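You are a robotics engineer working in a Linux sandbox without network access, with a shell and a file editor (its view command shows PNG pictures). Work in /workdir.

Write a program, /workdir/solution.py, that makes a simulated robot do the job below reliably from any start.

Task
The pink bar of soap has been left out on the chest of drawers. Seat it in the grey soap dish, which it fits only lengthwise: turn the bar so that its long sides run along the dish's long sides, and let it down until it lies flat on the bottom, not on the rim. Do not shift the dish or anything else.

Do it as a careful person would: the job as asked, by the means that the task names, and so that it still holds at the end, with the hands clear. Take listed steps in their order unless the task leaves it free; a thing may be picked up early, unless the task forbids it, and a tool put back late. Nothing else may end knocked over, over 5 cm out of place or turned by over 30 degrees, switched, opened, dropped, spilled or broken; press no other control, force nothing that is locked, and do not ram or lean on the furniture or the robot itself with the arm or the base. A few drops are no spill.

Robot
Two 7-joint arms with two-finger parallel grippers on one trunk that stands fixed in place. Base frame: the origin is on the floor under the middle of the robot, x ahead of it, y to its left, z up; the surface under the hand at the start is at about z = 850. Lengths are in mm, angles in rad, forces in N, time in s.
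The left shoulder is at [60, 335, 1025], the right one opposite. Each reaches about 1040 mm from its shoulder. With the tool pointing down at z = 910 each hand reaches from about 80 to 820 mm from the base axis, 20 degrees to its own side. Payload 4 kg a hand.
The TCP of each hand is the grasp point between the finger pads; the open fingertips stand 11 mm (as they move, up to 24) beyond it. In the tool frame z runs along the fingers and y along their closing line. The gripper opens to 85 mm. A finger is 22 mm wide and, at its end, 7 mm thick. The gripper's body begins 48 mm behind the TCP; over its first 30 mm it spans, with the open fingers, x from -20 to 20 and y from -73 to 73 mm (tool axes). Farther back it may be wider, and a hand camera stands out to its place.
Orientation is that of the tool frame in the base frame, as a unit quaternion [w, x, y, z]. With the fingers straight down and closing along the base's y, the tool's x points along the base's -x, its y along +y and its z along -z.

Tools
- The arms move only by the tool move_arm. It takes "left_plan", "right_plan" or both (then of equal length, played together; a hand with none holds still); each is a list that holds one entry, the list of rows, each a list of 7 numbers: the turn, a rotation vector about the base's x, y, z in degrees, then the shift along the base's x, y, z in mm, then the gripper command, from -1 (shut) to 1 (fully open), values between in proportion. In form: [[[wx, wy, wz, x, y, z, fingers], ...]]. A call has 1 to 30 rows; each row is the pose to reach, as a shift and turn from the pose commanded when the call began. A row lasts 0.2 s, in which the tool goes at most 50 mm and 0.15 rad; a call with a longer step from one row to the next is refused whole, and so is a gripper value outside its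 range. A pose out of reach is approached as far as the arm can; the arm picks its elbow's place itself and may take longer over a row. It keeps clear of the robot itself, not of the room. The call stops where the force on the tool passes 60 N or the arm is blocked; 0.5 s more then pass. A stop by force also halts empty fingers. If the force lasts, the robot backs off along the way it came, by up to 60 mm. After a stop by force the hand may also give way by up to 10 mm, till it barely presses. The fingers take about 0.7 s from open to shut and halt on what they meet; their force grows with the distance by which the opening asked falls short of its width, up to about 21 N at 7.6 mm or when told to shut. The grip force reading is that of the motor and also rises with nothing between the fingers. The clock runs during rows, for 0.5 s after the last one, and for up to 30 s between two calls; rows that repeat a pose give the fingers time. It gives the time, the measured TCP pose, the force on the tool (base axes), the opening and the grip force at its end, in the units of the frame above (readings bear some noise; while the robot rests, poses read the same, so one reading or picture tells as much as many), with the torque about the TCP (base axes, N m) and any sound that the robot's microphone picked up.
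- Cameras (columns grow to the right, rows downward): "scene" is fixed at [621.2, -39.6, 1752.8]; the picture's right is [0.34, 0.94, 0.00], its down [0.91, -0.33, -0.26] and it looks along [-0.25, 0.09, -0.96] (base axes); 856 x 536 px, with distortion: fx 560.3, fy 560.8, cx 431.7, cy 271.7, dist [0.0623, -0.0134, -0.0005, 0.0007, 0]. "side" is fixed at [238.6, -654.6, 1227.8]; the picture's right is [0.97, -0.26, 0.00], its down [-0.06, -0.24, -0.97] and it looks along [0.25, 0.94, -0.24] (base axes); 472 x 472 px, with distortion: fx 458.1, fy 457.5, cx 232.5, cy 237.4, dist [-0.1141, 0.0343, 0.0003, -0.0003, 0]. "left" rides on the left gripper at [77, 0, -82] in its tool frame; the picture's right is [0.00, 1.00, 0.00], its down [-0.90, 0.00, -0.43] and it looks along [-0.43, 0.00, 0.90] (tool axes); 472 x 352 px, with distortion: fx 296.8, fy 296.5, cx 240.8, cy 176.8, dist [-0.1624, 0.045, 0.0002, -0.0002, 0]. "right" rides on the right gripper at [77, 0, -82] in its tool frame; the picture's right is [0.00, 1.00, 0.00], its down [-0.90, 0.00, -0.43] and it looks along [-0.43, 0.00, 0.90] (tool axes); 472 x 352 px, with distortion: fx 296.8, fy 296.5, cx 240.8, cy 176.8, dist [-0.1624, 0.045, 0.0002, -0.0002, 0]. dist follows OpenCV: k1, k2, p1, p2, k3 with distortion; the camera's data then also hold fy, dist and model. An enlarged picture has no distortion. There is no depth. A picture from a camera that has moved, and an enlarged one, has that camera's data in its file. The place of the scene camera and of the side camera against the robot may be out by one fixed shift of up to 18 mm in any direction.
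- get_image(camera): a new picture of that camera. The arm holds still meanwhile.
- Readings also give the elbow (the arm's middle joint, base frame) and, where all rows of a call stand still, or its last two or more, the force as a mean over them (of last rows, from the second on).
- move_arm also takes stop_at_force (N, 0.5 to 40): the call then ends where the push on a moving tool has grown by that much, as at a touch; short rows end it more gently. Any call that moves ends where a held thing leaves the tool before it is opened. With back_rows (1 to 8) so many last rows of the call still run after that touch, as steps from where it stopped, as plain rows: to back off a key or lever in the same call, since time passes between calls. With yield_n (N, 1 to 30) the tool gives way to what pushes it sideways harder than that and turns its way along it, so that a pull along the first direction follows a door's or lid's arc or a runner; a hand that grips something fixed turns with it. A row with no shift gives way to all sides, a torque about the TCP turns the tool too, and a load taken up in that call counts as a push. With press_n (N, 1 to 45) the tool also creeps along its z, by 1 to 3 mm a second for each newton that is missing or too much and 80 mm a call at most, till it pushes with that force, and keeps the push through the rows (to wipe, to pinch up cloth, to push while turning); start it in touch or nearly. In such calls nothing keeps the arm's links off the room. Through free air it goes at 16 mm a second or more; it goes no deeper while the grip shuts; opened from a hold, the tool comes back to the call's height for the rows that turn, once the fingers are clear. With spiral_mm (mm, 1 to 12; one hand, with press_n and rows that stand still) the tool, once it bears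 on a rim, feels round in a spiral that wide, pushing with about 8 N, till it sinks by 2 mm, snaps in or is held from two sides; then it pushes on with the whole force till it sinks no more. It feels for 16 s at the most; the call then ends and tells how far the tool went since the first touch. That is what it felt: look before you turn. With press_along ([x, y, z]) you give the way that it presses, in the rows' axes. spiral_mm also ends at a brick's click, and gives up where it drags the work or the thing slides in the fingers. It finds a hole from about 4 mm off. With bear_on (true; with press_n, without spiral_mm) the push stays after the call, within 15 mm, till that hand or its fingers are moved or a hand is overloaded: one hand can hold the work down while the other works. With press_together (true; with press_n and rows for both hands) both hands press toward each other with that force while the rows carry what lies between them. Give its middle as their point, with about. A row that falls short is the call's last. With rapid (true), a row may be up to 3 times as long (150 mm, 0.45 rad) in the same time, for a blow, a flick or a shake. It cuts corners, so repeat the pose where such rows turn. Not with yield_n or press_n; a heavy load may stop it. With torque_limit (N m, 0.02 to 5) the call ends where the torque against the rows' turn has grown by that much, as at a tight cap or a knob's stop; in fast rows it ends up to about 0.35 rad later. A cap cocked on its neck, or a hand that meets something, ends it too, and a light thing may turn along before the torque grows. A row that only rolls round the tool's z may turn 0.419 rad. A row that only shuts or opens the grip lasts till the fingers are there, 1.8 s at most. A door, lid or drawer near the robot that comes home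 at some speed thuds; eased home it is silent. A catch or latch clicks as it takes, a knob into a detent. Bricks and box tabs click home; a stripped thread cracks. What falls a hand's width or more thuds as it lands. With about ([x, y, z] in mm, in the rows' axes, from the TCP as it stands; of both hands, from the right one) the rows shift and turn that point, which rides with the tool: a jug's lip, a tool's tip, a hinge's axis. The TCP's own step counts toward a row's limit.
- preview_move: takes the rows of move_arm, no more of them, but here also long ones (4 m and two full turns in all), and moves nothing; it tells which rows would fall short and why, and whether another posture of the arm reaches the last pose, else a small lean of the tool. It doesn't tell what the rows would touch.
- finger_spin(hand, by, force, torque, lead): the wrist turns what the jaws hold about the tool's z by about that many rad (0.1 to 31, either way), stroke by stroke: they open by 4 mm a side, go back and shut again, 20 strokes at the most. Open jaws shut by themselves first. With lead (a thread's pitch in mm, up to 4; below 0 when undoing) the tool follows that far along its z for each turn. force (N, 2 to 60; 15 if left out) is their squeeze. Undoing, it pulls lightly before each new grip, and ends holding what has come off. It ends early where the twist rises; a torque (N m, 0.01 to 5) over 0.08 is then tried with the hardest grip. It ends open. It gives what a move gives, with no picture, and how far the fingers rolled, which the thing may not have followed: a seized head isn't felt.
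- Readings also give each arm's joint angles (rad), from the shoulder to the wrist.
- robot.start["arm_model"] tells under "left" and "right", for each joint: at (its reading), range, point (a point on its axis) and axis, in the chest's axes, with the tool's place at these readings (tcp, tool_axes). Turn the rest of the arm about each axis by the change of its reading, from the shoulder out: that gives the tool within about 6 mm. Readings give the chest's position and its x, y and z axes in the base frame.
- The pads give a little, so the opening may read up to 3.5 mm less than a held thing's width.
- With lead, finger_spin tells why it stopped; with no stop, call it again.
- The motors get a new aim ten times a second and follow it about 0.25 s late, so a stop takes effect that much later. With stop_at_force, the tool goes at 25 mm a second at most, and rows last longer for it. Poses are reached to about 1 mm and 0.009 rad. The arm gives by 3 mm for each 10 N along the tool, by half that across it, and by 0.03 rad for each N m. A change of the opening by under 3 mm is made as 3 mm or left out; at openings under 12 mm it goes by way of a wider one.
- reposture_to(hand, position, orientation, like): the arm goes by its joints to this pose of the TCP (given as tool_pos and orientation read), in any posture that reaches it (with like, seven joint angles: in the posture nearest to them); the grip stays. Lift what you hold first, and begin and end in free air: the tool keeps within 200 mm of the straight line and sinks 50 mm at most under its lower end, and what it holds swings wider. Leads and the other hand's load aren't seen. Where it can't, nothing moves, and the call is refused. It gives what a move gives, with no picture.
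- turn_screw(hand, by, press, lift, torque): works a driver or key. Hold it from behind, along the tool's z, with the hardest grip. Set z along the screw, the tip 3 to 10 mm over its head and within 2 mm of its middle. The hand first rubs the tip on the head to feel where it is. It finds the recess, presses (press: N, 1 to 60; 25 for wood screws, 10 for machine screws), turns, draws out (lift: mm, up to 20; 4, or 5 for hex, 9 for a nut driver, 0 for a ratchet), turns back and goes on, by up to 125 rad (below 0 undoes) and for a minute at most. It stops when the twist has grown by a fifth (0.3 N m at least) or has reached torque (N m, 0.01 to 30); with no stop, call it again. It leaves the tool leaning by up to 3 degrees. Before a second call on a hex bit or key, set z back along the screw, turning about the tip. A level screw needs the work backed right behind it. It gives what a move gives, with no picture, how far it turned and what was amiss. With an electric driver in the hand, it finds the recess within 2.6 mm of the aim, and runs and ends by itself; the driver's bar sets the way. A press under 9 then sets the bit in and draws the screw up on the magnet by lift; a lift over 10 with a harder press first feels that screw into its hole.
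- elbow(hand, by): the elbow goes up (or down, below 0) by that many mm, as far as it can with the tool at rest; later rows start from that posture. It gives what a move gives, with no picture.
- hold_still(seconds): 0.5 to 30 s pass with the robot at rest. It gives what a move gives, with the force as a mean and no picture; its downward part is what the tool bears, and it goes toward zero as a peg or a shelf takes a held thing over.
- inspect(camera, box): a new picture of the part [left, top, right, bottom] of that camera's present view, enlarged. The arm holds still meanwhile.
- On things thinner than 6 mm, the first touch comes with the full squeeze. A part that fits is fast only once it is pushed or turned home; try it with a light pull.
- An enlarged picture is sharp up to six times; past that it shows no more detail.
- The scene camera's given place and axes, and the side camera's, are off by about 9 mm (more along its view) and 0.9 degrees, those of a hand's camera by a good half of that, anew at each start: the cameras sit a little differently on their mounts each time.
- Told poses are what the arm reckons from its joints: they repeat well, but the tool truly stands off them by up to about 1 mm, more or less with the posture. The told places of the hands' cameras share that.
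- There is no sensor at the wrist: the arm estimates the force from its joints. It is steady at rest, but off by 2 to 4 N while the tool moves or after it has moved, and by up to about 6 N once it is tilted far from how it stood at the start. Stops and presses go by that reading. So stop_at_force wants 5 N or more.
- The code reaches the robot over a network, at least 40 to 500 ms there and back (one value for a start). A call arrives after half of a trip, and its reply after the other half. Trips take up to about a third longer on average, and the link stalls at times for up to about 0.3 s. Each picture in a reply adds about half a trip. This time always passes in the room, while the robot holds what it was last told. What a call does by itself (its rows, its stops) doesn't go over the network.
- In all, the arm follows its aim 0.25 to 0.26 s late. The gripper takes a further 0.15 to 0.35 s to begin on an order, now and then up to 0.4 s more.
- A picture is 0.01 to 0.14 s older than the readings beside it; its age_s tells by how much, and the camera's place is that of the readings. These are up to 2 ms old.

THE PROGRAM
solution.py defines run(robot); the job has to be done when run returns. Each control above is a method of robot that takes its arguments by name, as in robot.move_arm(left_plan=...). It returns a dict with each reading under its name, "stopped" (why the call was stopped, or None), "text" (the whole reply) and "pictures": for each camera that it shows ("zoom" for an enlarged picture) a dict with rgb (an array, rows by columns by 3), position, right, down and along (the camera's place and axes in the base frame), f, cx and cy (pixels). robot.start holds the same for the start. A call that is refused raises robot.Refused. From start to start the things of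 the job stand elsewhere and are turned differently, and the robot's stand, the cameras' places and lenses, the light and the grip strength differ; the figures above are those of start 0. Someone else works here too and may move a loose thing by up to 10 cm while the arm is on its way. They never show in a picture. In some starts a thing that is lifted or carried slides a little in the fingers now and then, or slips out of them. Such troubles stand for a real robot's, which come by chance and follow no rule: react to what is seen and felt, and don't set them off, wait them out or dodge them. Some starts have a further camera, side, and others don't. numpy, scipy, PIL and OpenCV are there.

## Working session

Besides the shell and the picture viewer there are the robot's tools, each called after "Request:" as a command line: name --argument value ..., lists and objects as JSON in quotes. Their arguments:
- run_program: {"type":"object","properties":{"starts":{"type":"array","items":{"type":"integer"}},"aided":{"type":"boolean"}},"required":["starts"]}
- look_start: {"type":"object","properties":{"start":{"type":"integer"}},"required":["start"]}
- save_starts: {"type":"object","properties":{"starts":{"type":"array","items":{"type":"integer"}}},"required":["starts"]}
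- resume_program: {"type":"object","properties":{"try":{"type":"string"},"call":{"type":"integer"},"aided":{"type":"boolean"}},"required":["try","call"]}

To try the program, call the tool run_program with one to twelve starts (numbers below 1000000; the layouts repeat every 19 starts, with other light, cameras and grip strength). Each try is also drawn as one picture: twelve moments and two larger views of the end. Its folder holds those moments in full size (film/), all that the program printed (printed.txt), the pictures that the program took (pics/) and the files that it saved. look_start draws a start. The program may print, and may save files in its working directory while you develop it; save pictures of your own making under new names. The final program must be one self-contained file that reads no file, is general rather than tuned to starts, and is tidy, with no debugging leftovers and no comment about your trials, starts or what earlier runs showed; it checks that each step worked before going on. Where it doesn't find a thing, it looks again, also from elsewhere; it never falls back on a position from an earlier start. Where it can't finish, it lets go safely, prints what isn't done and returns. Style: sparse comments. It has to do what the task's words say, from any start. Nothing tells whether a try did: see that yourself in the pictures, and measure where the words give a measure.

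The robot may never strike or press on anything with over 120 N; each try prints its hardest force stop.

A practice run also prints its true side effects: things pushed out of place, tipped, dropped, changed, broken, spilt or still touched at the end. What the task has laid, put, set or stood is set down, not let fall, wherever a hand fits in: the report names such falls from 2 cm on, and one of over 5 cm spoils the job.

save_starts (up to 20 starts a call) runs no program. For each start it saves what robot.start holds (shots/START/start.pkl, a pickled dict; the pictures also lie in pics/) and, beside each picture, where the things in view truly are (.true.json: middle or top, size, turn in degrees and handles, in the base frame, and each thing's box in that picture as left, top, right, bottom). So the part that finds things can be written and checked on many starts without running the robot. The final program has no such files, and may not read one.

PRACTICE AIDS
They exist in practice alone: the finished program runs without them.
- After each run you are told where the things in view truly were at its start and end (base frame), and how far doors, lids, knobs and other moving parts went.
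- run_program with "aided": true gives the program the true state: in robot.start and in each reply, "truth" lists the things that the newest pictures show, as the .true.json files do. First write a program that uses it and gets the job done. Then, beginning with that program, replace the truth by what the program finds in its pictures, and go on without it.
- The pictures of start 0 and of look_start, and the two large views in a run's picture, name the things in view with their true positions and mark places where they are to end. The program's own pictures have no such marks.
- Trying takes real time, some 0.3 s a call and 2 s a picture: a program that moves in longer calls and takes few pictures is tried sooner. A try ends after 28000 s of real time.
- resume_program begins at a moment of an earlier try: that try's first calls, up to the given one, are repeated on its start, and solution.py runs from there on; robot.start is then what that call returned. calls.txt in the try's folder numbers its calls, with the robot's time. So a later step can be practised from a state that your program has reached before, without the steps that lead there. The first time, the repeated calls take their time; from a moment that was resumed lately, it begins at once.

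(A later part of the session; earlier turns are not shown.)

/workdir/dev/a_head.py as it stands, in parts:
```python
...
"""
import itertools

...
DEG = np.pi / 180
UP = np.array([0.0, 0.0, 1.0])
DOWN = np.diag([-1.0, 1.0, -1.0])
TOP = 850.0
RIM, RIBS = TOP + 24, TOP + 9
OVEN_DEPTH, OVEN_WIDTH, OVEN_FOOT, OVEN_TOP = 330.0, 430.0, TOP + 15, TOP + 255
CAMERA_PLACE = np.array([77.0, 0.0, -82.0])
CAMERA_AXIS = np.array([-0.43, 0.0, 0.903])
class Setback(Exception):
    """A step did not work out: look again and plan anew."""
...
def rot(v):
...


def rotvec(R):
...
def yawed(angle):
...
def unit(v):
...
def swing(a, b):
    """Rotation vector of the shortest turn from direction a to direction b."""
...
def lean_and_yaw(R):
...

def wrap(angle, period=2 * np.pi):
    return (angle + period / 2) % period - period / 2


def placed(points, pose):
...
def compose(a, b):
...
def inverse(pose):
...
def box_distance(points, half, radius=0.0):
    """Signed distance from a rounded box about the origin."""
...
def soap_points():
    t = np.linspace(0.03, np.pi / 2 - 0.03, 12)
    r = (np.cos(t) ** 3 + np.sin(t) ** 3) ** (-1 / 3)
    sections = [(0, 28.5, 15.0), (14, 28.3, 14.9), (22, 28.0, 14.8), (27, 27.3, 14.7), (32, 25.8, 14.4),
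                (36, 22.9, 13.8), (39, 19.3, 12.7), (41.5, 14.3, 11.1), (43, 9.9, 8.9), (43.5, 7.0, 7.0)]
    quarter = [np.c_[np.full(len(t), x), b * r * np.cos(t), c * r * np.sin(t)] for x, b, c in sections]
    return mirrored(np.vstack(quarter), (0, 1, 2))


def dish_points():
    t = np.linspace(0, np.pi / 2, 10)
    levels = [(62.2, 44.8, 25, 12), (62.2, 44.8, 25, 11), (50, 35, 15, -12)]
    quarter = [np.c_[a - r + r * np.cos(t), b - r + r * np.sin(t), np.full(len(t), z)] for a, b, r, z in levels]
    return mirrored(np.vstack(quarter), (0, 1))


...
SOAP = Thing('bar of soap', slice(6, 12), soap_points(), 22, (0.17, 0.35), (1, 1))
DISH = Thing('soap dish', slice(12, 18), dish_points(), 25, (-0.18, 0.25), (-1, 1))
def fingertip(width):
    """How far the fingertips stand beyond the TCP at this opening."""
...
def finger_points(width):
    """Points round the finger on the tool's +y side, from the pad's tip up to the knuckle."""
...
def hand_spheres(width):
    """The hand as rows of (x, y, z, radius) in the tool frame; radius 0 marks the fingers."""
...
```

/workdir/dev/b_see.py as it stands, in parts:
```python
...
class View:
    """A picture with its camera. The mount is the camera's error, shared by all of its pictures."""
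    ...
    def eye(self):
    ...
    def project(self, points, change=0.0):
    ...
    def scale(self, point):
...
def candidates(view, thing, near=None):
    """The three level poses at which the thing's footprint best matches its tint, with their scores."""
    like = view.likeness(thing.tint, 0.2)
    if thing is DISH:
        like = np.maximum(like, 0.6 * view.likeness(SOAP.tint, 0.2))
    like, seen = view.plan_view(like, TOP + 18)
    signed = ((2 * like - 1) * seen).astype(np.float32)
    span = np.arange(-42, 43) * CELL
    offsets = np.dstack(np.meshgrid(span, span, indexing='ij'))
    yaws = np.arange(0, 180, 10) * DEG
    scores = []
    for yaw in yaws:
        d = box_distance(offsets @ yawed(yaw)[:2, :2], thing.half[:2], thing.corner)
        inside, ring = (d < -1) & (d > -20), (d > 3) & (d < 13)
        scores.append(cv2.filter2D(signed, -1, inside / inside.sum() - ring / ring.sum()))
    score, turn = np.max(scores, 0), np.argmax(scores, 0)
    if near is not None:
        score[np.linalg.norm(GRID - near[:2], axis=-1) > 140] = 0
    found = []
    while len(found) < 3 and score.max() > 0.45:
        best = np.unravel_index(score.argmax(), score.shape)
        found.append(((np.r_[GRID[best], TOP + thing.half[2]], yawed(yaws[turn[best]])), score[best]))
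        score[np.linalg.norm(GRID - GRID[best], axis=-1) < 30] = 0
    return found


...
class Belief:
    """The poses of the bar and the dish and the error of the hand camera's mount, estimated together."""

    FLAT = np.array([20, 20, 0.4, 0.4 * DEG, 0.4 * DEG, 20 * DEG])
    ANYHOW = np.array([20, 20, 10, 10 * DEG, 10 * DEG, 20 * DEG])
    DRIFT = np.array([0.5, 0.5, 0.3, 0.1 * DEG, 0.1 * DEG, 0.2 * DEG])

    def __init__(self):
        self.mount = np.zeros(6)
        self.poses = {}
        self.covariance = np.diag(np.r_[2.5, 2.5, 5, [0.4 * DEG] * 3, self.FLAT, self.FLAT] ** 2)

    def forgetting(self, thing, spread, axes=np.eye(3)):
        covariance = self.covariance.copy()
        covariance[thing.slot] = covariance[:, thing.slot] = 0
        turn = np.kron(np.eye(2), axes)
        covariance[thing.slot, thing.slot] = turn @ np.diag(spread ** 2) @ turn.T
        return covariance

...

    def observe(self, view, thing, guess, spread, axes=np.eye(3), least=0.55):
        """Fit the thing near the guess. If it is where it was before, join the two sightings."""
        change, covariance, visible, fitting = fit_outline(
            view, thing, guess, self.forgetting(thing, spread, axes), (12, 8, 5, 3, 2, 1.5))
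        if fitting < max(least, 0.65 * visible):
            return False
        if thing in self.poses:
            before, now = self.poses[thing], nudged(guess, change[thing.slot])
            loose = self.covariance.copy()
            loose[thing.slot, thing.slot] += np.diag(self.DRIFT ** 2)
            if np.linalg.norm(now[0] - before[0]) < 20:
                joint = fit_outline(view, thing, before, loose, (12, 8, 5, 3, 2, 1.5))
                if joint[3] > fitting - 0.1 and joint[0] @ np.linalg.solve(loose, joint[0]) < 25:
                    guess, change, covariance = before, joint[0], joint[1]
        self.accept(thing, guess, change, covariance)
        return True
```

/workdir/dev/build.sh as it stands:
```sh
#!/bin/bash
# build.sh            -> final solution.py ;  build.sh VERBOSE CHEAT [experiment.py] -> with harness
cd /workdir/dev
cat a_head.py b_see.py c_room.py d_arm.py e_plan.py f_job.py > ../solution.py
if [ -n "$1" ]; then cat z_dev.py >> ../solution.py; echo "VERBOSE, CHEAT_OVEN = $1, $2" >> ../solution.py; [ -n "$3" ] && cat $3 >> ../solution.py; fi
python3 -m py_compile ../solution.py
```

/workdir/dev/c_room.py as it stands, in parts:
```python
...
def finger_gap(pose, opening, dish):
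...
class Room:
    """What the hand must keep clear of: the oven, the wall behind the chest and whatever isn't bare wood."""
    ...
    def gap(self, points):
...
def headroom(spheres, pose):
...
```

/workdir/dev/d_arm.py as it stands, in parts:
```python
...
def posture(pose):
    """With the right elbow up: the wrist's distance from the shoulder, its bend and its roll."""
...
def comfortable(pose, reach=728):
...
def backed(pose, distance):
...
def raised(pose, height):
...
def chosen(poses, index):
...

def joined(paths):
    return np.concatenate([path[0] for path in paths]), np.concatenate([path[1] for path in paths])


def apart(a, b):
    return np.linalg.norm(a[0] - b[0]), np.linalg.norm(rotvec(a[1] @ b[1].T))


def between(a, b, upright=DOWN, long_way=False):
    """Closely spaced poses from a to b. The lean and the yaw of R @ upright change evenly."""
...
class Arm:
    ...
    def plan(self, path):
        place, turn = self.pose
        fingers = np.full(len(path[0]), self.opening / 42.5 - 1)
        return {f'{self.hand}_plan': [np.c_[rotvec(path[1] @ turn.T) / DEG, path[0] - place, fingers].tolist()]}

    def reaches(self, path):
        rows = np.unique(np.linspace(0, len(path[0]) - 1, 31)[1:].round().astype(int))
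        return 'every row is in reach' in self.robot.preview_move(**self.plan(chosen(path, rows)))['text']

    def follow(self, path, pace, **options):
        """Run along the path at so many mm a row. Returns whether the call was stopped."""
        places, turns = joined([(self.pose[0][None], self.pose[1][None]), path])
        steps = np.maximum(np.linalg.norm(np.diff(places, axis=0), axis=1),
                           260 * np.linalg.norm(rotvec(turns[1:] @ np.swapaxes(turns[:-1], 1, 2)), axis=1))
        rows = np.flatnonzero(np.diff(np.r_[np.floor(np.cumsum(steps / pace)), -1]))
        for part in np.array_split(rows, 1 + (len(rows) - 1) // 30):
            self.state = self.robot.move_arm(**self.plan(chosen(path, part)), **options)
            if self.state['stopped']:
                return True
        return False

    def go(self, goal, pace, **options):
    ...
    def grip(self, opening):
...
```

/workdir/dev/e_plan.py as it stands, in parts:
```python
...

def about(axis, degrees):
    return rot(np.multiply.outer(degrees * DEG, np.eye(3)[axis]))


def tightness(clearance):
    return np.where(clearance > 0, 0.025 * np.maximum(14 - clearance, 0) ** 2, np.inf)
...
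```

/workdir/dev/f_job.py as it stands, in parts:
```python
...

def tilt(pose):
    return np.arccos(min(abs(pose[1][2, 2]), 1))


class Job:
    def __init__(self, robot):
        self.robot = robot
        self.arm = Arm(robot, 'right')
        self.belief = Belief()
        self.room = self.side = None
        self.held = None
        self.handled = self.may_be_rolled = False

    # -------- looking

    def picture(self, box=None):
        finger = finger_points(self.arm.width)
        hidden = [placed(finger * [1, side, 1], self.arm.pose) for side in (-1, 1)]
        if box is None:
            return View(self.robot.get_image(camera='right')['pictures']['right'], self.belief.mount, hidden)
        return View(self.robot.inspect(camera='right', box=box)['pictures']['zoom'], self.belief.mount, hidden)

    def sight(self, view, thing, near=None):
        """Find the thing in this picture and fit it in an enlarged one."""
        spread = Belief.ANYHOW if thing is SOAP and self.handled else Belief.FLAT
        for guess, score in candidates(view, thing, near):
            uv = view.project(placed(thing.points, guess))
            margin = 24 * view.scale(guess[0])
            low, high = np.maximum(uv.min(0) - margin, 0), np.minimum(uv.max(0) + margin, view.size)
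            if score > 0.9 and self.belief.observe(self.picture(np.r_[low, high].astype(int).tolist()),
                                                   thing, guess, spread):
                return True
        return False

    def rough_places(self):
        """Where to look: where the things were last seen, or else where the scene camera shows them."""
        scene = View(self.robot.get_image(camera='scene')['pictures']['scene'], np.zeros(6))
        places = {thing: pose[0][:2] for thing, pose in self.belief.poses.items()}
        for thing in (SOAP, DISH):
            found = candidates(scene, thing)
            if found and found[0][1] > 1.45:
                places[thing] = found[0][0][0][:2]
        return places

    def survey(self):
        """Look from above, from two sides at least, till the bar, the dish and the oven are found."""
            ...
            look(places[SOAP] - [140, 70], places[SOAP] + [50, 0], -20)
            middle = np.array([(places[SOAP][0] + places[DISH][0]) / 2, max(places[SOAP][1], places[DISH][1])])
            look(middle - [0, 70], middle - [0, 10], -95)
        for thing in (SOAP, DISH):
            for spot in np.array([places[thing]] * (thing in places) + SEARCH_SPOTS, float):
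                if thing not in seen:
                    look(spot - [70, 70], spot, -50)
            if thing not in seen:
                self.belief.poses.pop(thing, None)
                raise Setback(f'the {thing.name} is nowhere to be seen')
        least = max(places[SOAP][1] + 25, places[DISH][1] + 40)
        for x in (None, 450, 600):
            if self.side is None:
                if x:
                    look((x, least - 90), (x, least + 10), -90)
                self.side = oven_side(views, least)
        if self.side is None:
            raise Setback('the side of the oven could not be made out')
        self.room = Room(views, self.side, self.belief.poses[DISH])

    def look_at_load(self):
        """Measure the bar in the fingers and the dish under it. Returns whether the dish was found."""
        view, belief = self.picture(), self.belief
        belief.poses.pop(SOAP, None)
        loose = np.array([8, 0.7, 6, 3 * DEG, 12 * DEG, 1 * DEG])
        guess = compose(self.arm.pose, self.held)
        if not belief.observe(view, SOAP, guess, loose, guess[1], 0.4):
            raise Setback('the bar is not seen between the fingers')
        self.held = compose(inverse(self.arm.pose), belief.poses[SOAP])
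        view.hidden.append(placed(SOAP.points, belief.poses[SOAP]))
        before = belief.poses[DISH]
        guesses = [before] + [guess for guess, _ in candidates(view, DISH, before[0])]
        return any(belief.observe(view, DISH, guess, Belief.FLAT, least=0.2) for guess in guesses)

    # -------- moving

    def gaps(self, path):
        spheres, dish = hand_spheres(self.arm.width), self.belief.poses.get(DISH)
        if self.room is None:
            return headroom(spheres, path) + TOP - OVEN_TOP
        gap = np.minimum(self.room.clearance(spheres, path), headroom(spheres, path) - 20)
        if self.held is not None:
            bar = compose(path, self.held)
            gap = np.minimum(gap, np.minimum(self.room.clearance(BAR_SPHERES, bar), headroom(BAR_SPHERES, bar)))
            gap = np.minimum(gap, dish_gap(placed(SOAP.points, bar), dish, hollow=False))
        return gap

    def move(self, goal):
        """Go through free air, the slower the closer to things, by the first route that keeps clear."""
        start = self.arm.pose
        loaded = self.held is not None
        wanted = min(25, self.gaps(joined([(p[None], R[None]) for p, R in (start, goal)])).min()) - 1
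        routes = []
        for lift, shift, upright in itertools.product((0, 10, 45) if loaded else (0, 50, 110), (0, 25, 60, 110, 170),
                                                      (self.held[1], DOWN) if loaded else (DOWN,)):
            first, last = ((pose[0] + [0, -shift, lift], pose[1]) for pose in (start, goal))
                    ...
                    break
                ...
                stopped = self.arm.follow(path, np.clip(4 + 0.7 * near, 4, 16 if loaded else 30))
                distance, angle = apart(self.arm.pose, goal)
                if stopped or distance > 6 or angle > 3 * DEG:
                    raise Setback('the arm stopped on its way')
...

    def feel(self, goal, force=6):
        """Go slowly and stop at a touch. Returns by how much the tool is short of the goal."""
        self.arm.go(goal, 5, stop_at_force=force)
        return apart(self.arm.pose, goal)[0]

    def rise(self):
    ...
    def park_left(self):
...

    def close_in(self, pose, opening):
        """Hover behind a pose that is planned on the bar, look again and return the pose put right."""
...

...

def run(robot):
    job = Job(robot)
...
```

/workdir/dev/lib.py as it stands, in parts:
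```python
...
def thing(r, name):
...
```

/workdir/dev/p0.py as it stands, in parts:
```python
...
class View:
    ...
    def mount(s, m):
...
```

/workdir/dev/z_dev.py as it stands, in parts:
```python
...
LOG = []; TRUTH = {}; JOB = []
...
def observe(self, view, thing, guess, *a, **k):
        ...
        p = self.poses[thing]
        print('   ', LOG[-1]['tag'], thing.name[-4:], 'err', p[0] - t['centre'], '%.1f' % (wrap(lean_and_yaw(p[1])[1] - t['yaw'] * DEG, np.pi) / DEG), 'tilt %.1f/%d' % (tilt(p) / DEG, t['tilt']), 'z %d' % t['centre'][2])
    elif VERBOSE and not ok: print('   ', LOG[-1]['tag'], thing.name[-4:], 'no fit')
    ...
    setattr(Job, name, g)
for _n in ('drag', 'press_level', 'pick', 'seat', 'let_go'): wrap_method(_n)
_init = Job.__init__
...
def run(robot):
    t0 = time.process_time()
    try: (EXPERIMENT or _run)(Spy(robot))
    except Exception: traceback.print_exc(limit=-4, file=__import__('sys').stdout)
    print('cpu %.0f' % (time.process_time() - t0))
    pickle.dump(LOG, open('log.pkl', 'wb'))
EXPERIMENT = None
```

View /workdir/dev/m.png

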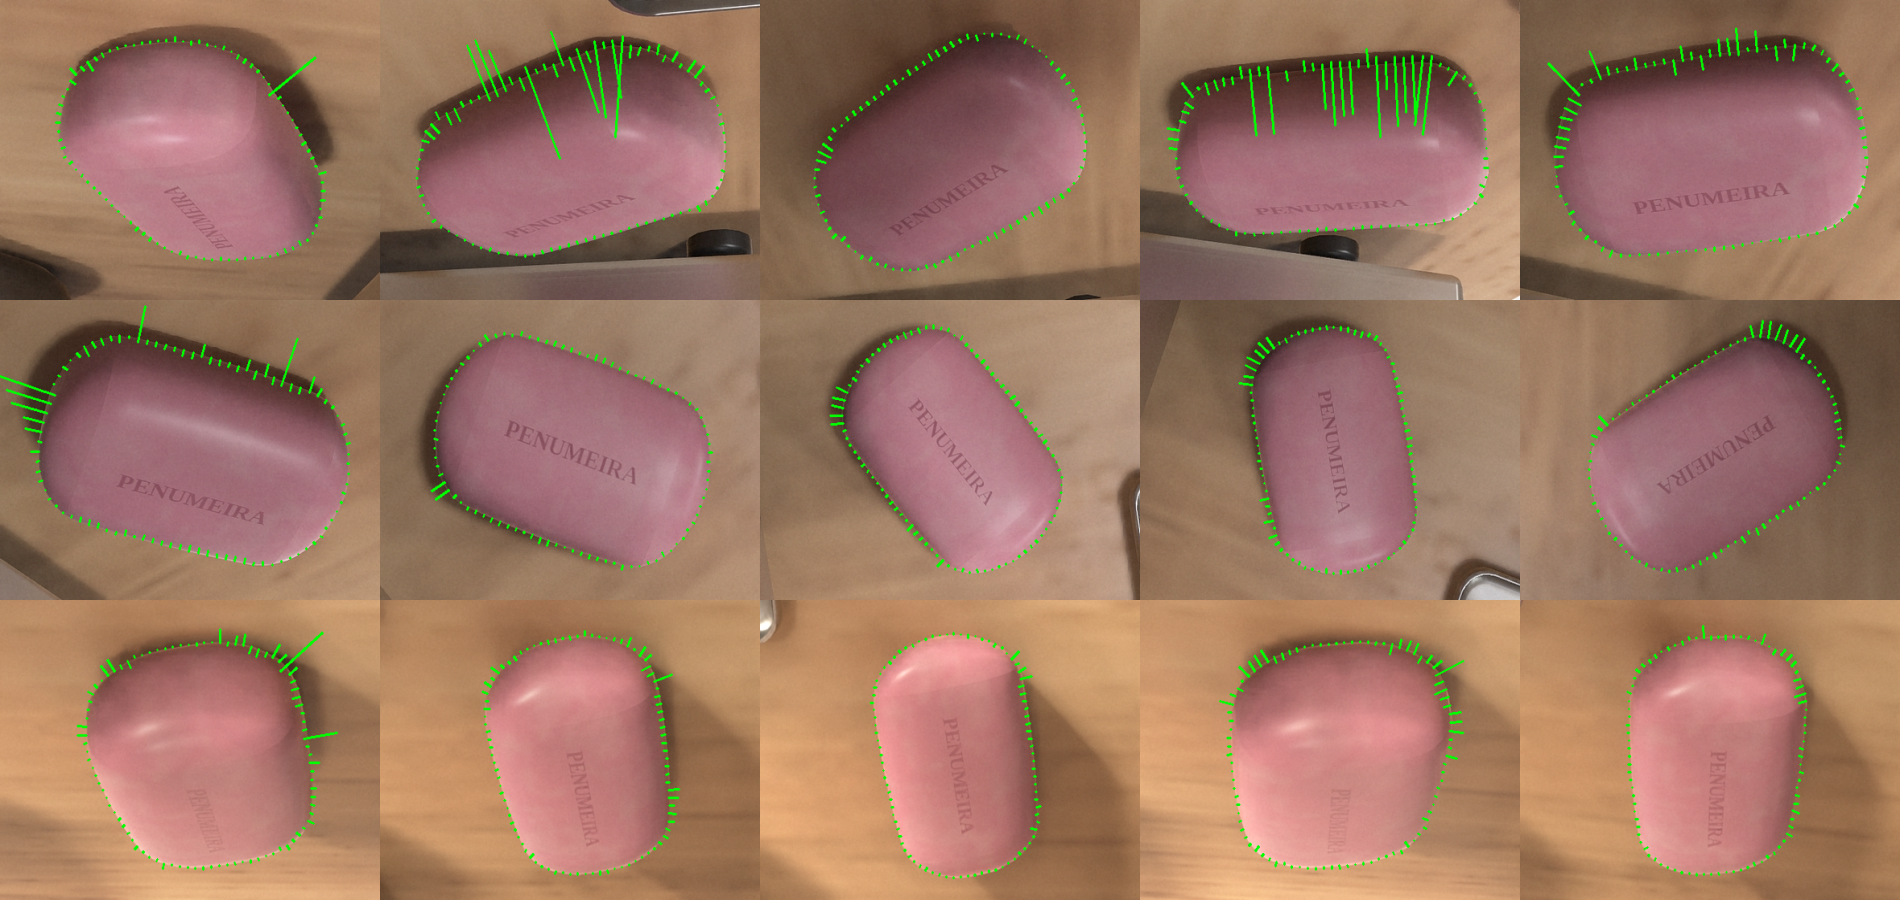

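```bash
cd /workdir/dev; python3 - <<'E'
def sub(f,a,b):
    s=open(f).read(); assert s.count(a)==1,(f,a,s.count(a)); open(f,'w').write(s.replace(a,b))
sub('a_head.py','''    r = (np.cos(t) ** 3 + np.sin(t) ** 3) ** (-1 / 3)
    sections = [(0, 28.5, 15.0), (14, 28.3, 14.9), (22, 28.0, 14.8), (27, 27.3, 14.7), (32, 25.8, 14.4),
                (36, 22.9, 13.8), (39, 19.3, 12.7), (41.5, 14.3, 11.1), (43, 9.9, 8.9), (43.5, 7.0, 7.0)]''',
'''    r = (np.cos(t) ** 3.05 + np.sin(t) ** 3.05) ** (-1 / 3.05)
    sections = [(0, 28.22, 15.0), (16, 27.83, 15.0), (27, 27.1, 15.0), (32.1, 25.5, 14.8), (36.1, 22.4, 14.0),
                (39.1, 18.5, 12.8), (41.6, 13.4, 11.1), (43.1, 8.6, 8.5), (43.6, 6.2, 7.4)]''')
sub('a_head.py','[(62.2, 44.8, 25, 12), (62.2, 44.8, 25, 11), (50, 35, 15, -12)]','[(62.05, 44.5, 25, 11.7), (62.05, 44.5, 25, 10.9), (51.9, 33.7, 29, -12)]')
sub('a_head.py','''CAMERA_PLACE =''','''REST_ROLL = -5.3 * DEG  # the bar's domed face has a flat to either side of its middle; this is the one it lay on
CAMERA_PLACE =''')
sub('a_head.py','''def wrap(angle''','''def about(axis, degrees):
    return rot(np.multiply.outer(degrees * DEG, np.eye(3)[axis]))


def wrap(angle''')
sub('e_plan.py','''def about(axis, degrees):
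    return rot(np.multiply.outer(degrees * DEG, np.eye(3)[axis]))


''','')
sub('b_see.py','''    ANYHOW =''','''    RESTING = np.array([20, 20, 0.4, 6 * DEG, 0.4 * DEG, 20 * DEG])
    GRIPPED = np.array([8, 0.7, 6, 2 * DEG, 12 * DEG, 1 * DEG])
    ANYHOW =''')
sub('b_see.py','''    def forgetting(self, thing, spread, axes=np.eye(3)):''','''    def forgetting(self, thing, spread, axes):''')
sub('b_see.py','''spread, axes=np.eye(3), least=0.55):''','''spread, least=0.55):''')
sub('b_see.py','''self.forgetting(thing, spread, axes), (12''','''self.forgetting(thing, spread, guess[1]), (12''')
sub('b_see.py',"TOP + thing.half[2]], yawed","TOP + round(thing.half[2])], yawed")
E
cat > t_bel.py <<'E'
import pickle,sys,time,glob
exec(open('dev/a_head.py').read()+open('dev/b_see.py').read())
np.set_printoptions(precision=2,suppress=True,linewidth=200)
def tool(l):
    q=l['last']['right_orientation']; return np.array(l['last']['right_tool_pos']),Rotation.from_quat(q[1:]+q[:1]).as_matrix()
def hid(l):
    f=finger_points(85); return [placed(f*[1,s,1],tool(l)) for s in (-1,1)]
def roll(p,t): return np.degrees(np.arcsin(p[1][2,1]))*np.sign(p[1][:,0]@yawed(t['yaw']*DEG)[:,0])
for r in sorted(glob.glob('runs/006_*')):
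    L={l['tag']:l for l in pickle.load(open(r+'/log.pkl','rb'))}; T={t['name']:t for l in L.values() for t in l['truth']}
    B=Belief(); print(r); t0=time.time(); views=[]
    for tag in 'AC':
        v=View(L[tag]['pic'],B.mount,hid(L[tag])); views.append(v)
        for th,k in ((SOAP,'soap'),(DISH,'dish')):
            if tag+k not in L: continue
            c=candidates(v,th)
            if not c: print('  none',tag,k); continue
            z=View(L[tag+k]['pic'],B.mount,hid(L[tag]))
            ok=B.observe(z,th,c[0][0],B.FLAT if th is DISH else B.RESTING)
            if ok:
                p=B.poses[th]; print('  ',tag,k,'%.2f'%c[0][1],p[0]-T[th.name]['centre'],'%.1f'%(wrap(lean_and_yaw(p[1])[1]-T[th.name]['yaw']*DEG,np.pi)/DEG),'roll %.1f'%roll(p,T[th.name]))
            else: print('  ',tag,k,'fail',c[0][1])
    print('  mount',B.mount[:3],B.mount[3:]/DEG)
E
cd ..; python3 dev/t_bel.py
cat > dev/x_prev.py <<'E'
def EXPERIMENT(robot):
    job = Job(robot); job.park_left(); job.survey()
    a = np.array([480., 0, 1000]), yawed(0.1) @ DOWN
    job.move(a)
    for deg in (-150, -200, -250, -280, -300):
        b = a[0], yawed(deg * DEG) @ DOWN
        path = between(job.arm.pose, b, DOWN, deg < -175)
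        rows = np.unique(np.linspace(0, len(path[0]) - 1, 31)[1:].round().astype(int))
        print(deg, posture(b)[2], robot.preview_move(**job.arm.plan(chosen(path, rows)))['text'][:500])
    print(job.arm.follow(path, 30), job.arm.state['right_joint angles'], apart(job.arm.pose, b), job.arm.state['left_elbow'], job.arm.state['left_tool_pos'])
E
dev/build.sh 0 1 x_prev.py
```

```text
runs/006_start19
   A soap 1.92 [ 0.17 -3.9  -0.04] -0.7 roll -5.0
   A dish 1.67 [-0.17 -7.06 -0.06] -0.9 roll 0.2
   C soap 1.91 [ 0.09  0.29 -0.01] -0.4 roll -4.9
   C dish 1.80 [-0.03 -2.12 -0.02] -0.5 roll 0.3
  mount [ 3.45  0.33 -5.82] [ 0.17 -0.18  0.12]
runs/006_start20
   A soap 1.93 [ 5.03 -1.49 -0.01] -0.3 roll -1.1
   A dish 1.69 [1.   0.72 0.16] 0.9 roll -0.1
   C soap 1.91 [ 0.42 -0.22 -0.32] -0.2 roll -2.7
   C dish 1.77 [0.64 0.99 0.16] 0.9 roll -0.2
  mount [-0.61  0.51 -1.86] [-0.66 -0.28 -0.22]
runs/006_start21
   A soap 1.78 [-2.69  3.79 -0.02] 0.3 roll 0.1
   A dish 1.25 [-4.81  5.39  0.16] -0.2 roll -0.0
   C soap 1.82 [ 0.38 -0.24 -0.22] -0.0 roll -2.9
   C dish 1.63 [-0.16 -0.93  0.43] -0.5 roll -0.0
  mount [-2.62  3.28  0.24] [-0.04  0.29 -0.2 ]
runs/006_start22
   A soap 1.88 [-4.42  6.07 -0.07] 0.2 roll -3.7
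   A dish 1.36 [-4.51  4.26  0.01] -0.2 roll -0.1
   C soap 1.78 [ 0.47  0.45 -0.07] 0.1 roll -4.1
   C dish 1.41 [-0.92  0.03  0.09] -0.3 roll 0.1
  mount [-2.62  4.08 -7.82] [0.42 0.25 0.17]
runs/006_start23
   A soap 1.95 [-1.2   1.44  0.06] 0.6 roll -5.2
   A dish 1.44 [-0.67  2.43  0.03] 0.5 roll -0.0
   C soap 1.92 [-0.54  0.18 -0.01] 0.6 roll -6.0
   C dish 1.69 [-0.11  0.58  0.14] 0.5 roll -0.1
  mount [-0.56 -0.45  9.01] [-0.09  0.2  -0.03]
runs/006_start24
   A soap 1.86 [-3.51  0.67 -0.04] 0.0 roll -4.3
   A dish 1.53 [-4.75  0.06 -0.01] -0.5 roll -0.2
   C soap 1.82 [-0.21  0.31  0.01] 0.1 roll -4.6
   C dish 1.73 [-0.08 -0.29  0.11] -0.3 roll -0.3
  mount [ 0.47  2.92 -2.79] [ 0.22  0.06 -0.02]
```

Request:
run_program --starts '[33]' --aided true

```text
start 33: the program ran to its end; ended at 28 s after 22 calls; force stops 0; side effects: none; picture: runs/011_start33/film.png
truly, at the start (base frame, mm): bar of soap middle [506.0, 113.0, 865.0], turned 10.0 degrees; soap dish middle [578.0, -22.0, 862.0], turned -167.0 degrees; mini oven temperature dial middle [333.0, 259.0, 1042.0], turned to -0.0 degrees (shut 0.0, open 270.0); mini oven timer dial middle [333.0, 259.0, 944.0], turned to 0.0 degrees (shut 0.0, open 270.0); polymer clay bear middle [401.0, -71.0, 857.0], turned -100.0 degrees; small baking tin middle [400.0, -36.0, 857.0], turned 90.0 degrees; mini oven door middle [347.0, 479.0, 993.0], turned to -0.0 degrees (shut 0.0, open 88.0); polymer clay heart middle [399.0, -1.0, 857.0], turned -100.0 degrees; dial middle [600.0, -166.0, 898.0], turned to 0.0 degrees (shut 0.0, open 355.0); kitchen timer middle [600.0, -166.0, 867.0], turned -90.0 degrees; mini oven plug middle [788.0, 50.0, 1050.0], turned -90.0 degrees
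truly, at the end (base frame, mm): bar of soap middle [506.0, 113.0, 865.0], turned 10.0 degrees; soap dish middle [578.0, -22.0, 862.0], turned -167.0 degrees; polymer clay heart middle [399.0, -1.0, 857.0], turned -100.0 degrees; small baking tin middle [400.0, -36.0, 857.0], turned 90.0 degrees; polymer clay bear middle [401.0, -71.0, 857.0], turned -100.0 degrees; dial middle [600.0, -166.0, 898.0], turned to 0.0 degrees (shut 0.0, open 355.0); kitchen timer middle [600.0, -166.0, 867.0], turned -90.0 degrees; mini oven temperature dial middle [333.0, 259.0, 1042.0], turned to -0.0 degrees (shut 0.0, open 270.0); mini oven door middle [347.0, 479.0, 993.0], turned to -0.0 degrees (shut 0.0, open 88.0); mini oven timer dial middle [333.0, 259.0, 944.0], turned to 0.0 degrees (shut 0.0, open 270.0); mini oven plug middle [788.0, 50.0, 1050.0], turned -90.0 degrees; mini oven cord middle [743.0, 123.0, 890.0]; top chest drawer middle [460.0, 250.0, 721.0], slid to 0.0 (shut 0.0, open 393.0)
truly, parts that move: mini oven temperature dial turns from 0 (shut) to 270 (open) degrees: -0 at the start, -0 to -0 on the way, -0 at the end; mini oven timer dial turns from 0 (shut) to 270 (open) degrees: 0 at the start, 0 to 0 on the way, 0 at the end; mini oven door turns from 0 (shut) to 88 (open) degrees: -0 at the start, -0 to -0 on the way, -0 at the end; dial turns from 0 (shut) to 355 (open) degrees: 0 at the start, 0 to 0 on the way, 0 at the end; top chest drawer slides from 0 (shut) to 393 (open) mm: 0 at the start, 0 to 0 on the way, 0 at the end
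-150 -0.14968867927671992 every row is in reach
-200 -1.0223533052738845 right hand would fall short: row 27, 28, 29, 30 (row 27: joint 6, 7 at its end (1 is at the shoulder); short by 1.0 mm and 1.745 rad; another posture of the arm reaches the last pose)
-250 -1.8950179312710496 right hand would fall short: row 22, 23, 24, 25, 26, 27, 28, 29, 30 (row 22: joint 6, 7 at its end (1 is at the shoulder); short by 2.0 mm and 1.693 rad; another posture of the arm reaches the last pose)
-280 -2.418616706869348 right hand would fall short: row 19, 20, 21, 22, 23, 24, 25, 26, 27, 28, 29, 30 (row 19: joint 6, 7 at its end (1 is at the shoulder); short by 2.0 mm and 1.815 rad; another posture of the arm reaches the last pose)
-300 -2.7676825572682144 right hand would fall short: row 18, 19, 20, 21, 22, 23, 24, 25, 26, 27, 28 (row 18: joint 6, 7 at its end (1 is at the shoulder); short by 1.0 mm and 1.78 rad; another posture of the arm reaches the last pose)
False [1.229, 0.784, 1.206, 1.251, -0.724, 1.557, -2.231] (np.float64(0.5385164807134462), np.float64(0.004366961228576348)) [-58.8, 430.0, 1416.1] [230.9, 400.4, 1224.8]
cpu 2
```

```bash
cd /workdir/dev; cat > sub.py <<'E'
def sub(f,a,b):
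    f='/workdir/dev/'+f; s=open(f).read(); assert s.count(a)==1,(f,a,s.count(a)); open(f,'w').write(s.replace(a,b))
def cut(f,a,b,new):
    f='/workdir/dev/'+f; s=open(f).read(); assert s.count(a)==1,(f,a); i=s.index(a); j=s.index(b,i) if b else len(s); open(f,'w').write(s[:i]+new+s[j:])
E
python3 - <<'E'
from sub import *
sub('a_head.py','REST_ROLL = -5.3 * DEG  #','REST_ROLL = -5.3  # degrees:')
sub('a_head.py',"the bar's domed face has a flat to either side of its middle; this is the one it lay on","the bar's domed face rests on a flat to one side of its middle")
sub('a_head.py','''def about(axis''','''def level(R):
    return yawed(np.arctan2(R[1, 0], R[0, 0]))


def roll_of(R):
    return np.arcsin(R[2, 1]) / DEG


def about(axis''')
cut('d_arm.py','''        fingers = np.full''','''    def reaches''','''        turns = rotvec(path[1] @ turn.T)
        for i in range(1, len(turns)):
            if np.linalg.norm(turns[i] - turns[i - 1]) > np.pi:
                turns[i] -= 2 * np.pi * unit(turns[i])
        fingers = np.full(len(turns), self.opening / 42.5 - 1)
        return {f'{self.hand}_plan': [np.c_[turns / DEG, path[0] - place, fingers].tolist()]}

''')
sub('d_arm.py','''def apart(a, b):
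    return np.linalg.norm(a[0] - b[0]), np.linalg.norm(rotvec(a[1] @ b[1].T))
''','''def turn_between(a, b):
    return np.linalg.norm(rotvec(a[1] @ np.swapaxes(b[1], -1, -2)), axis=-1)


def close(a, b, distance, degrees):
    return np.linalg.norm(a[0] - b[0]) < distance and turn_between(a, b) < degrees * DEG
''')
sub('d_arm.py','''        places, turns = joined([(self.pose[0][None], self.pose[1][None]), path])
        steps = np.maximum(np.linalg.norm(np.diff(places, axis=0), axis=1),
                           260 * np.linalg.norm(rotvec(turns[1:] @ np.swapaxes(turns[:-1], 1, 2)), axis=1))
''','''        behind = joined([single(self.pose), chosen(path, slice(-1))])
        steps = np.maximum(np.linalg.norm(path[0] - behind[0], axis=1), 260 * turn_between(path, behind))
''')
sub('d_arm.py','''def joined(''','''def single(pose):
    return pose[0][None], pose[1][None]


def joined(''')
E
cat > e_plan.py <<'E'
# ---------------------------------------------------------------- planning

APPROACH_OPENING, HOLD_WIDTH, RELEASE_OPENING, DRAG_OPENING = 70.0, 55.0, 60.0, 38.0
HOVER = 80.0
CARRY_Z = RIM + 29
BAR_SPHERES = np.pad(SOAP.points[::7], ((0, 0), (0, 1)))


def combinations(*ranges):
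    return np.array(list(itertools.product(*ranges)), float).T


def tightness(clearance):
    return np.where(clearance > 0, 0.025 * np.maximum(14 - clearance, 0) ** 2, np.inf)


def side_grips():
    """Poses of the tool in the bar's frame, with both pads just past its widest, and how awkward each is."""
    flip, pitch, roll = combinations((0, 180), range(-40, 25, 8), range(-16, 17, 4))
    turn = about(0, roll) @ about(2, flip) @ DOWN @ about(1, -pitch)
    depth = np.maximum(4.5, 3 + SOAP.half[1] * np.sin(abs(roll) * DEG))
    place = (depth - fingertip(HOLD_WIDTH))[:, None] * turn[:, :, 2]
    return (place, turn), 0.001 * pitch ** 2 + 0.1 * np.maximum(pitch, 0) + 0.012 * roll ** 2


class Planner:
    """Its options are (cost, tool pose, what follows)."""

    def __init__(self, room, dish):
        self.room, self.dish = room, dish

    def approach_cost(self, pose, opening):
        """What it costs to come in along the tool's axis to these poses; infinite where the hand doesn't fit."""
        spheres = hand_spheres(opening)
        stages = [backed(pose, distance) for distance in (0, 15, HOVER)]
        clearance = np.min([self.room.clearance(spheres, stage) for stage in stages], 0)
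        fits = (headroom(spheres, pose) > 2) & comfortable(stages[0]) & comfortable(stages[-1])
        return np.where(fits, tightness(clearance) + tightness(4 * finger_gap(pose, opening, self.dish) + 4), np.inf)

    def seatings(self, grip):
        """For grips (the tool in the bar's frame): tool poses that seat the bar, their costs, and how early to let go.

        A leaning hand keeps its lower finger off the rim by a slight roll or shift of the bar, or by stopping short.
        """
        flip, roll, shift = combinations((0, 180), (0, 2, -2.5, -5), (0, -2.5, 2.5, -5, 5))
        flat = level(self.dish[1]) @ about(2, flip)
        middle = np.r_[self.dish[0][:2], RIBS + SOAP.half[2]]
        bar = middle + shift[:, None] * flat[:, :, 1], flat @ about(0, REST_ROLL + roll)
        pose = compose(bar, (grip[0][..., None, :], grip[1][..., None, :, :]))
        early = np.full(pose[0].shape[:-1], 99.0)
        for height in (12, 9, 7, 5, 3, 1.5, 0):
            early[finger_gap(raised(pose, height), RELEASE_OPENING, self.dish) > -0.5] = height
        cost = tightness(self.room.clearance(hand_spheres(RELEASE_OPENING), pose))
        cost += 0.5 * abs(roll) + 0.3 * abs(shift) + 0.5 * early
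        fits = (early < 99) & comfortable(pose) & comfortable(raised(pose, CARRY_Z - RIM), 732)
        return raised(pose, early), np.where(fits, cost, np.inf), early

    @functools.cached_property
    def grips(self):
        grips, awkward = side_grips()
        seats, costs, _ = self.seatings(grips)
        return grips, seats, costs + awkward[:, None], posture(seats)[2]

    def grasps(self, bar):
        """Ways to grip the bar, each followed by the pose that seats it."""
        grips, seats, seat_cost, seat_roll = self.grips
        poses = compose(bar, grips)
        cost = self.approach_cost(poses, APPROACH_OPENING)[:, None] + seat_cost
        cost += 0.3 * abs(posture(poses)[2][:, None] - seat_roll)
        return [(cost[i, k], chosen(poses, i), chosen(seats, (i, k)))
                for i, k in enumerate(cost.argmin(1)) if np.isfinite(cost[i, k])]

    def lies_free(self, bars, margin):
        points = placed(BAR_SPHERES[:, :3], bars) * [1, 1, 0] + TOP * UP
        outside = box_distance(placed(points, inverse(self.dish))[..., :2], DISH.half[:2], DISH.corner)
        return np.minimum(self.room.gap(points), outside).min(-1) > margin

    def spots(self, bar, reach, turns):
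        """Free poses on the chest near the bar's, but no nearer its front edge; the easiest to slide to first."""
        x, y, turn = combinations(*[np.linspace(-reach, reach, 17)] * 2, turns)
        shift = np.c_[x, y, 0 * x] @ level(bar[1]).T
        poses = (np.r_[bar[0][:2], TOP + SOAP.half[2]] + shift,
                 level(bar[1]) @ about(2, turn) @ about(0, np.copysign(REST_ROLL, roll_of(bar[1]))))
        effort = 0.02 * np.hypot(x, 3 * y) + 0.03 * abs(turn)
        fine = self.lies_free(poses, 6) & (poses[0][:, 0] > min(bar[0][0], self.dish[0][0]) - 1)
        return [(effort[i], chosen(poses, i)) for i in effort.argsort() if fine[i]]

    def slides(self, bar, goal, trail):
        """Ways to press on the bar's top with two fingertips, each followed by the pose that takes it to the goal."""
        flip, lean = combinations((90, 270), range(-36, 37, 6))
        turn = about(2, flip) @ DOWN @ about(1, -lean)
        heel = np.c_[8 * np.sign(lean), 0 * lean, 0 * lean + fingertip(DRAG_OPENING)]
        touch = np.array([0, -trail * unit((goal[0] - bar[0]) @ bar[1])[1], SOAP.half[2]])
        press = touch - (turn @ heel[..., None])[..., 0], turn
        first, last = (compose((pose[0], level(pose[1])), press) for pose in (bar, goal))
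        cost = self.approach_cost(first, DRAG_OPENING) + self.approach_cost(last, DRAG_OPENING)
        cost += 0.02 * abs(lean) + 0.05 * np.maximum(lean, 0)
        fine = np.isfinite(cost) & (abs(posture(first)[2] - posture(last)[2]) < 2)
        return [(cost[i], chosen(first, i), chosen(last, i)) for i in np.flatnonzero(fine)]

    def drags(self, bar):
        """Ways to slide the bar to where it can be gripped."""
        options = []
        for effort, goal in self.spots(bar, 80, range(-60, 61, 15)):
            if len(options) < 150 and self.lies_free(between(bar, goal, np.eye(3)), -1).all():
                after = min([cost for cost, _, _ in self.grasps(goal)], default=None)
                if after is not None:
                    options += [(cost + effort + 2 * after, *poses) for cost, *poses in self.slides(bar, goal, 8)]
        return options

    def rolls(self, bar):
        """Ways to roll the bar back onto the flat that it lay on."""
        return self.slides(bar, (bar[0] + 7 * level(bar[1])[:, 1], bar[1]), 0)


E
python3 - <<'E'
from sub import *
sub('a_head.py','import itertools','import functools\nimport itertools')
cut('f_job.py','def tilt(pose)','    # -------- looking','''class Job:
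    def __init__(self, robot):
        self.robot = robot
        self.arm = Arm(robot, 'right')
        self.belief = Belief()
        self.room = self.side = None
        self.held = None
        self.handled = False

    @property
    def bar(self):
        return self.belief.poses[SOAP]

    @property
    def dish(self):
        return self.belief.poses[DISH]

''')
cut('f_job.py','    def sight(','    def rough_places','''    def observe(self, view, thing, guess, least=0.55):
        """Fit a thing that lies free. The bar's frame is kept so that its first rest has the roll REST_ROLL."""
        if thing is DISH:
            return self.belief.observe(view, DISH, guess, Belief.FLAT, least)
        before = self.belief.poses.get(SOAP)
        if not self.belief.observe(view, SOAP, guess, Belief.ANYHOW if self.handled else Belief.RESTING, least):
            return False
        if self.bar[1][:, 0] @ before[1][:, 0] < 0 if self.handled else roll_of(self.bar[1]) > 0:
            self.belief.poses[SOAP] = self.bar[0], self.bar[1] @ about(2, 180)
        return True

    def sight(self, view, thing, near=None):
        """Find the thing in this picture and fit it in an enlarged one."""
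        for guess, score in candidates(view, thing, near):
            uv = view.project(placed(thing.points, guess))
            margin = 24 * view.scale(guess[0])
            box = np.r_[np.maximum(uv.min(0) - margin, 0), np.minimum(uv.max(0) + margin, view.size)]
            if score > 0.9 and self.observe(self.picture(box.astype(int).tolist()), thing, guess):
                return True
        return False

''')
sub('f_job.py','''                self.belief.poses.pop(thing, None)
''','')
sub('f_job.py','Room(views, self.side, self.belief.poses[DISH])','Room(views, self.side, self.dish)')
cut('f_job.py','    def look_at_load(','    # -------- moving','''    def look_at_load(self):
        """Measure the bar in the fingers and the dish under it."""
        view = self.picture()
        if not self.belief.observe(view, SOAP, compose(self.arm.pose, self.held), Belief.GRIPPED, 0.4):
            raise Setback('the bar is not seen between the fingers')
        self.held = compose(inverse(self.arm.pose), self.bar)
        view.hidden.append(placed(SOAP.points, self.bar))
        guesses = [self.dish] + [guess for guess, _ in candidates(view, DISH, self.dish[0])]
        if not any(self.observe(view, DISH, guess, 0.2) for guess in guesses):
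            raise Setback('the dish is no longer where it was')

''')
sub('f_job.py',"spheres, dish = hand_spheres(self.arm.width), self.belief.poses.get(DISH)","spheres = hand_spheres(self.arm.width)")
sub('f_job.py',"bar), dish, hollow","bar), self.dish, hollow")
sub('f_job.py',"joined([(p[None], R[None]) for p, R in (start, goal)])","joined([single(start), single(goal)])")
sub('f_job.py','''                distance, angle = apart(self.arm.pose, goal)
                if stopped or distance > 6 or angle > 3 * DEG:''','''                if stopped or not close(self.arm.pose, goal, 6, 3):''')
sub('f_job.py',"return apart(self.arm.pose, goal)[0]","return np.linalg.norm(self.arm.pose[0] - goal[0])")
cut('f_job.py','    def close_in(','def run(robot)','''    def close_in(self, options, opening):
        """Hover behind the best of the options, look at the bar and choose again, till the choice stands."""
        pose = None
        for _ in range(5):
            found = options(self.bar)
            if not found:
                raise Setback('the hand does not fit at the bar')
            _, pose, sequel = min(found, key=lambda way: way[0] + (4 * turn_between(way[1], pose) if pose else 0))
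            if close(self.arm.pose, backed(pose, HOVER), 12, 9) and self.arm.opening == opening:
                self.arm.go(backed(pose, 45), 8)
                return pose, sequel
            self.move(backed(pose, HOVER))
            self.arm.grip(opening)
            if not self.sight(self.picture(), SOAP, self.bar[0]):
                raise Setback('the bar is no longer where it was')
        raise Setback('the hand could not be lined up with the bar')

    def arrive(self, pose):
        """Go the last of the way to the bar and see that it still lies as it did."""
        before = self.bar
        if self.feel(pose, 8) > 3:
            self.handled = True
            raise Setback('the fingers met something on their way to the bar')
        if not self.observe(self.picture(), SOAP, before, 0.3) or np.linalg.norm(self.bar[0] - before[0]) > 4:
            raise Setback('the bar was moved')
        self.handled = True

    # -------- handling

    def slide(self, options):
        first, last = self.close_in(options, DRAG_OPENING)
        self.arrive(raised(first, 9))
        self.feel(raised(first, -6), 5)
        self.arm.go((self.arm.pose[0] + last[0] - first[0], last[1]), 4, press_n=6, press_along=[0, 0, -1])
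        self.belief.poses[SOAP] = compose(last, compose(inverse(first), self.bar))
        self.arm.go(raised(self.arm.pose, 12), 2)

    def check_grip(self):
        if not 50 < self.arm.width < 59:
            raise Setback('the bar is not in the fingers')

    def pick(self, planner):
        grasp, seat = self.close_in(planner.grasps, APPROACH_OPENING)
        self.arrive(grasp)
        self.arm.grip(0)
        self.check_grip()
        place, turn = compose(inverse(self.arm.pose), self.bar)
        self.held = place * [1, 0, 1], rot(swing(turn[:, 0], turn[:, 0] * [1, 0, 1])) @ turn
        self.arm.go(raised(self.arm.pose, max(CARRY_Z - self.bar[0][2], 15)), 8)
        self.check_grip()
        return seat

    def seat(self, goal):
        """Carry the bar over the dish, line the two up by sight and let it down."""
        def above():
            return raised(goal, CARRY_Z - compose(goal, self.held)[0][2])

        for _ in range(6):
            self.move(above())
            self.check_grip()
            self.look_at_load()
            poses, costs, early = Planner(self.room, self.dish).seatings(inverse(self.held))
            best = np.argmin(costs + 3 * turn_between(poses, goal))
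            if not np.isfinite(costs[best]):
                raise Setback('the bar cannot be seated with this grip')
            goal = chosen(poses, best)
            if close(self.arm.pose, above(), 7, 5):
                break
        else:
            raise Setback('the bar could not be lined up with the dish')
        self.arm.go(raised(goal, 22), 4)
        self.feel(raised(goal, 0 if early[best] else -2), 5)
        self.check_grip()
        if self.arm.pose[0][2] > goal[0][2] + 6:
            self.arm.go(raised(self.arm.pose, 25), 5)
            raise Setback('the bar caught on the dish')
        self.release()

    def release(self):
        self.belief.poses[SOAP], self.held = compose(self.arm.pose, self.held), None
        self.arm.grip(RELEASE_OPENING)
        self.arm.go(backed(self.arm.pose, 15), 3)
        self.rise()

    def let_go(self):
        """After a setback: set down what is held on the nearest free spot, and draw back."""
        if self.held is not None and self.arm.width > 45:
            planner = Planner(self.room, self.dish)
            for _, spot in planner.spots(compose(self.arm.pose, self.held), 200, (0, -40, 40))[:200]:
                pose = compose(spot, inverse(self.held))
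                if planner.approach_cost(pose, APPROACH_OPENING) < 2:
                    with contextlib.suppress(Setback):
                        self.move(raised(pose, CARRY_Z - spot[0][2]))
                        break
            self.feel(raised(self.arm.pose, TOP + 10 - compose(self.arm.pose, self.held)[0][2]), 5)
            self.release()
        if self.held is not None:
            self.belief.poses[SOAP], self.held = compose(self.arm.pose, self.held), None
        if self.arm.opening == 0:
            self.arm.grip(APPROACH_OPENING)
        self.rise()

    def seated(self):
        place, turn = compose(inverse(self.dish), self.bar)
        low = self.bar[0][2] < RIBS + SOAP.half[2] + 3.5 and abs(turn[2, 0]) < np.sin(5 * DEG)
        lengthwise = abs(place[0]) < 12 and abs(place[1]) < 10 and abs(turn[1, 0]) < np.sin(12 * DEG)
        return low and lengthwise and abs(roll_of(self.bar[1])) < 11

    def step(self):
        """Look, and do what is next. Returns whether the job is done."""
        self.survey()
        planner = Planner(self.room, self.dish)
        if self.seated():
            if roll_of(self.bar[1]) < 0 or not planner.rolls(self.bar):
                return True
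            self.slide(planner.rolls)
        elif planner.grasps(self.bar):
            self.seat(self.pick(planner))
        else:
            self.slide(planner.drags)
        self.rise()
        self.sight(self.picture(), SOAP, self.bar[0])
        return False


''')
sub('a_head.py','import functools','import contextlib\nimport functools')
sub('z_dev.py',"'tilt %.1f/%d' % (tilt(p) / DEG, t['tilt']), 'z %d'","'roll %.1f pitch %.1f /%d' % (roll_of(p[1]) * np.sign(p[1][:, 0] @ yawed(t['yaw'] * DEG)[:, 0]), np.arcsin(p[1][2, 0]) / DEG, t['tilt']), 'z %d'")
sub('z_dev.py',"('drag', 'press_level', 'pick', 'seat', 'let_go')","('slide', 'pick', 'seat', 'let_go')")
sub('z_dev.py',"""    t0 = time.process_time()
""","""    import sys, io
    t0 = time.process_time(); real = sys.stdout; sys.stdout = buf = io.StringIO()
""")
sub('z_dev.py',"""    pickle.dump(LOG, open('log.pkl', 'wb'))""","""    pickle.dump(LOG, open('log.pkl', 'wb')); sys.stdout = real; open('full.txt', 'w').write(buf.getvalue())
    print('\\n'.join(l for l in buf.getvalue().splitlines() if not l.startswith(('    right', '      mv', '    oven', '    #'))))""")
E
./build.sh 2 1
```

```text
(no output)
```

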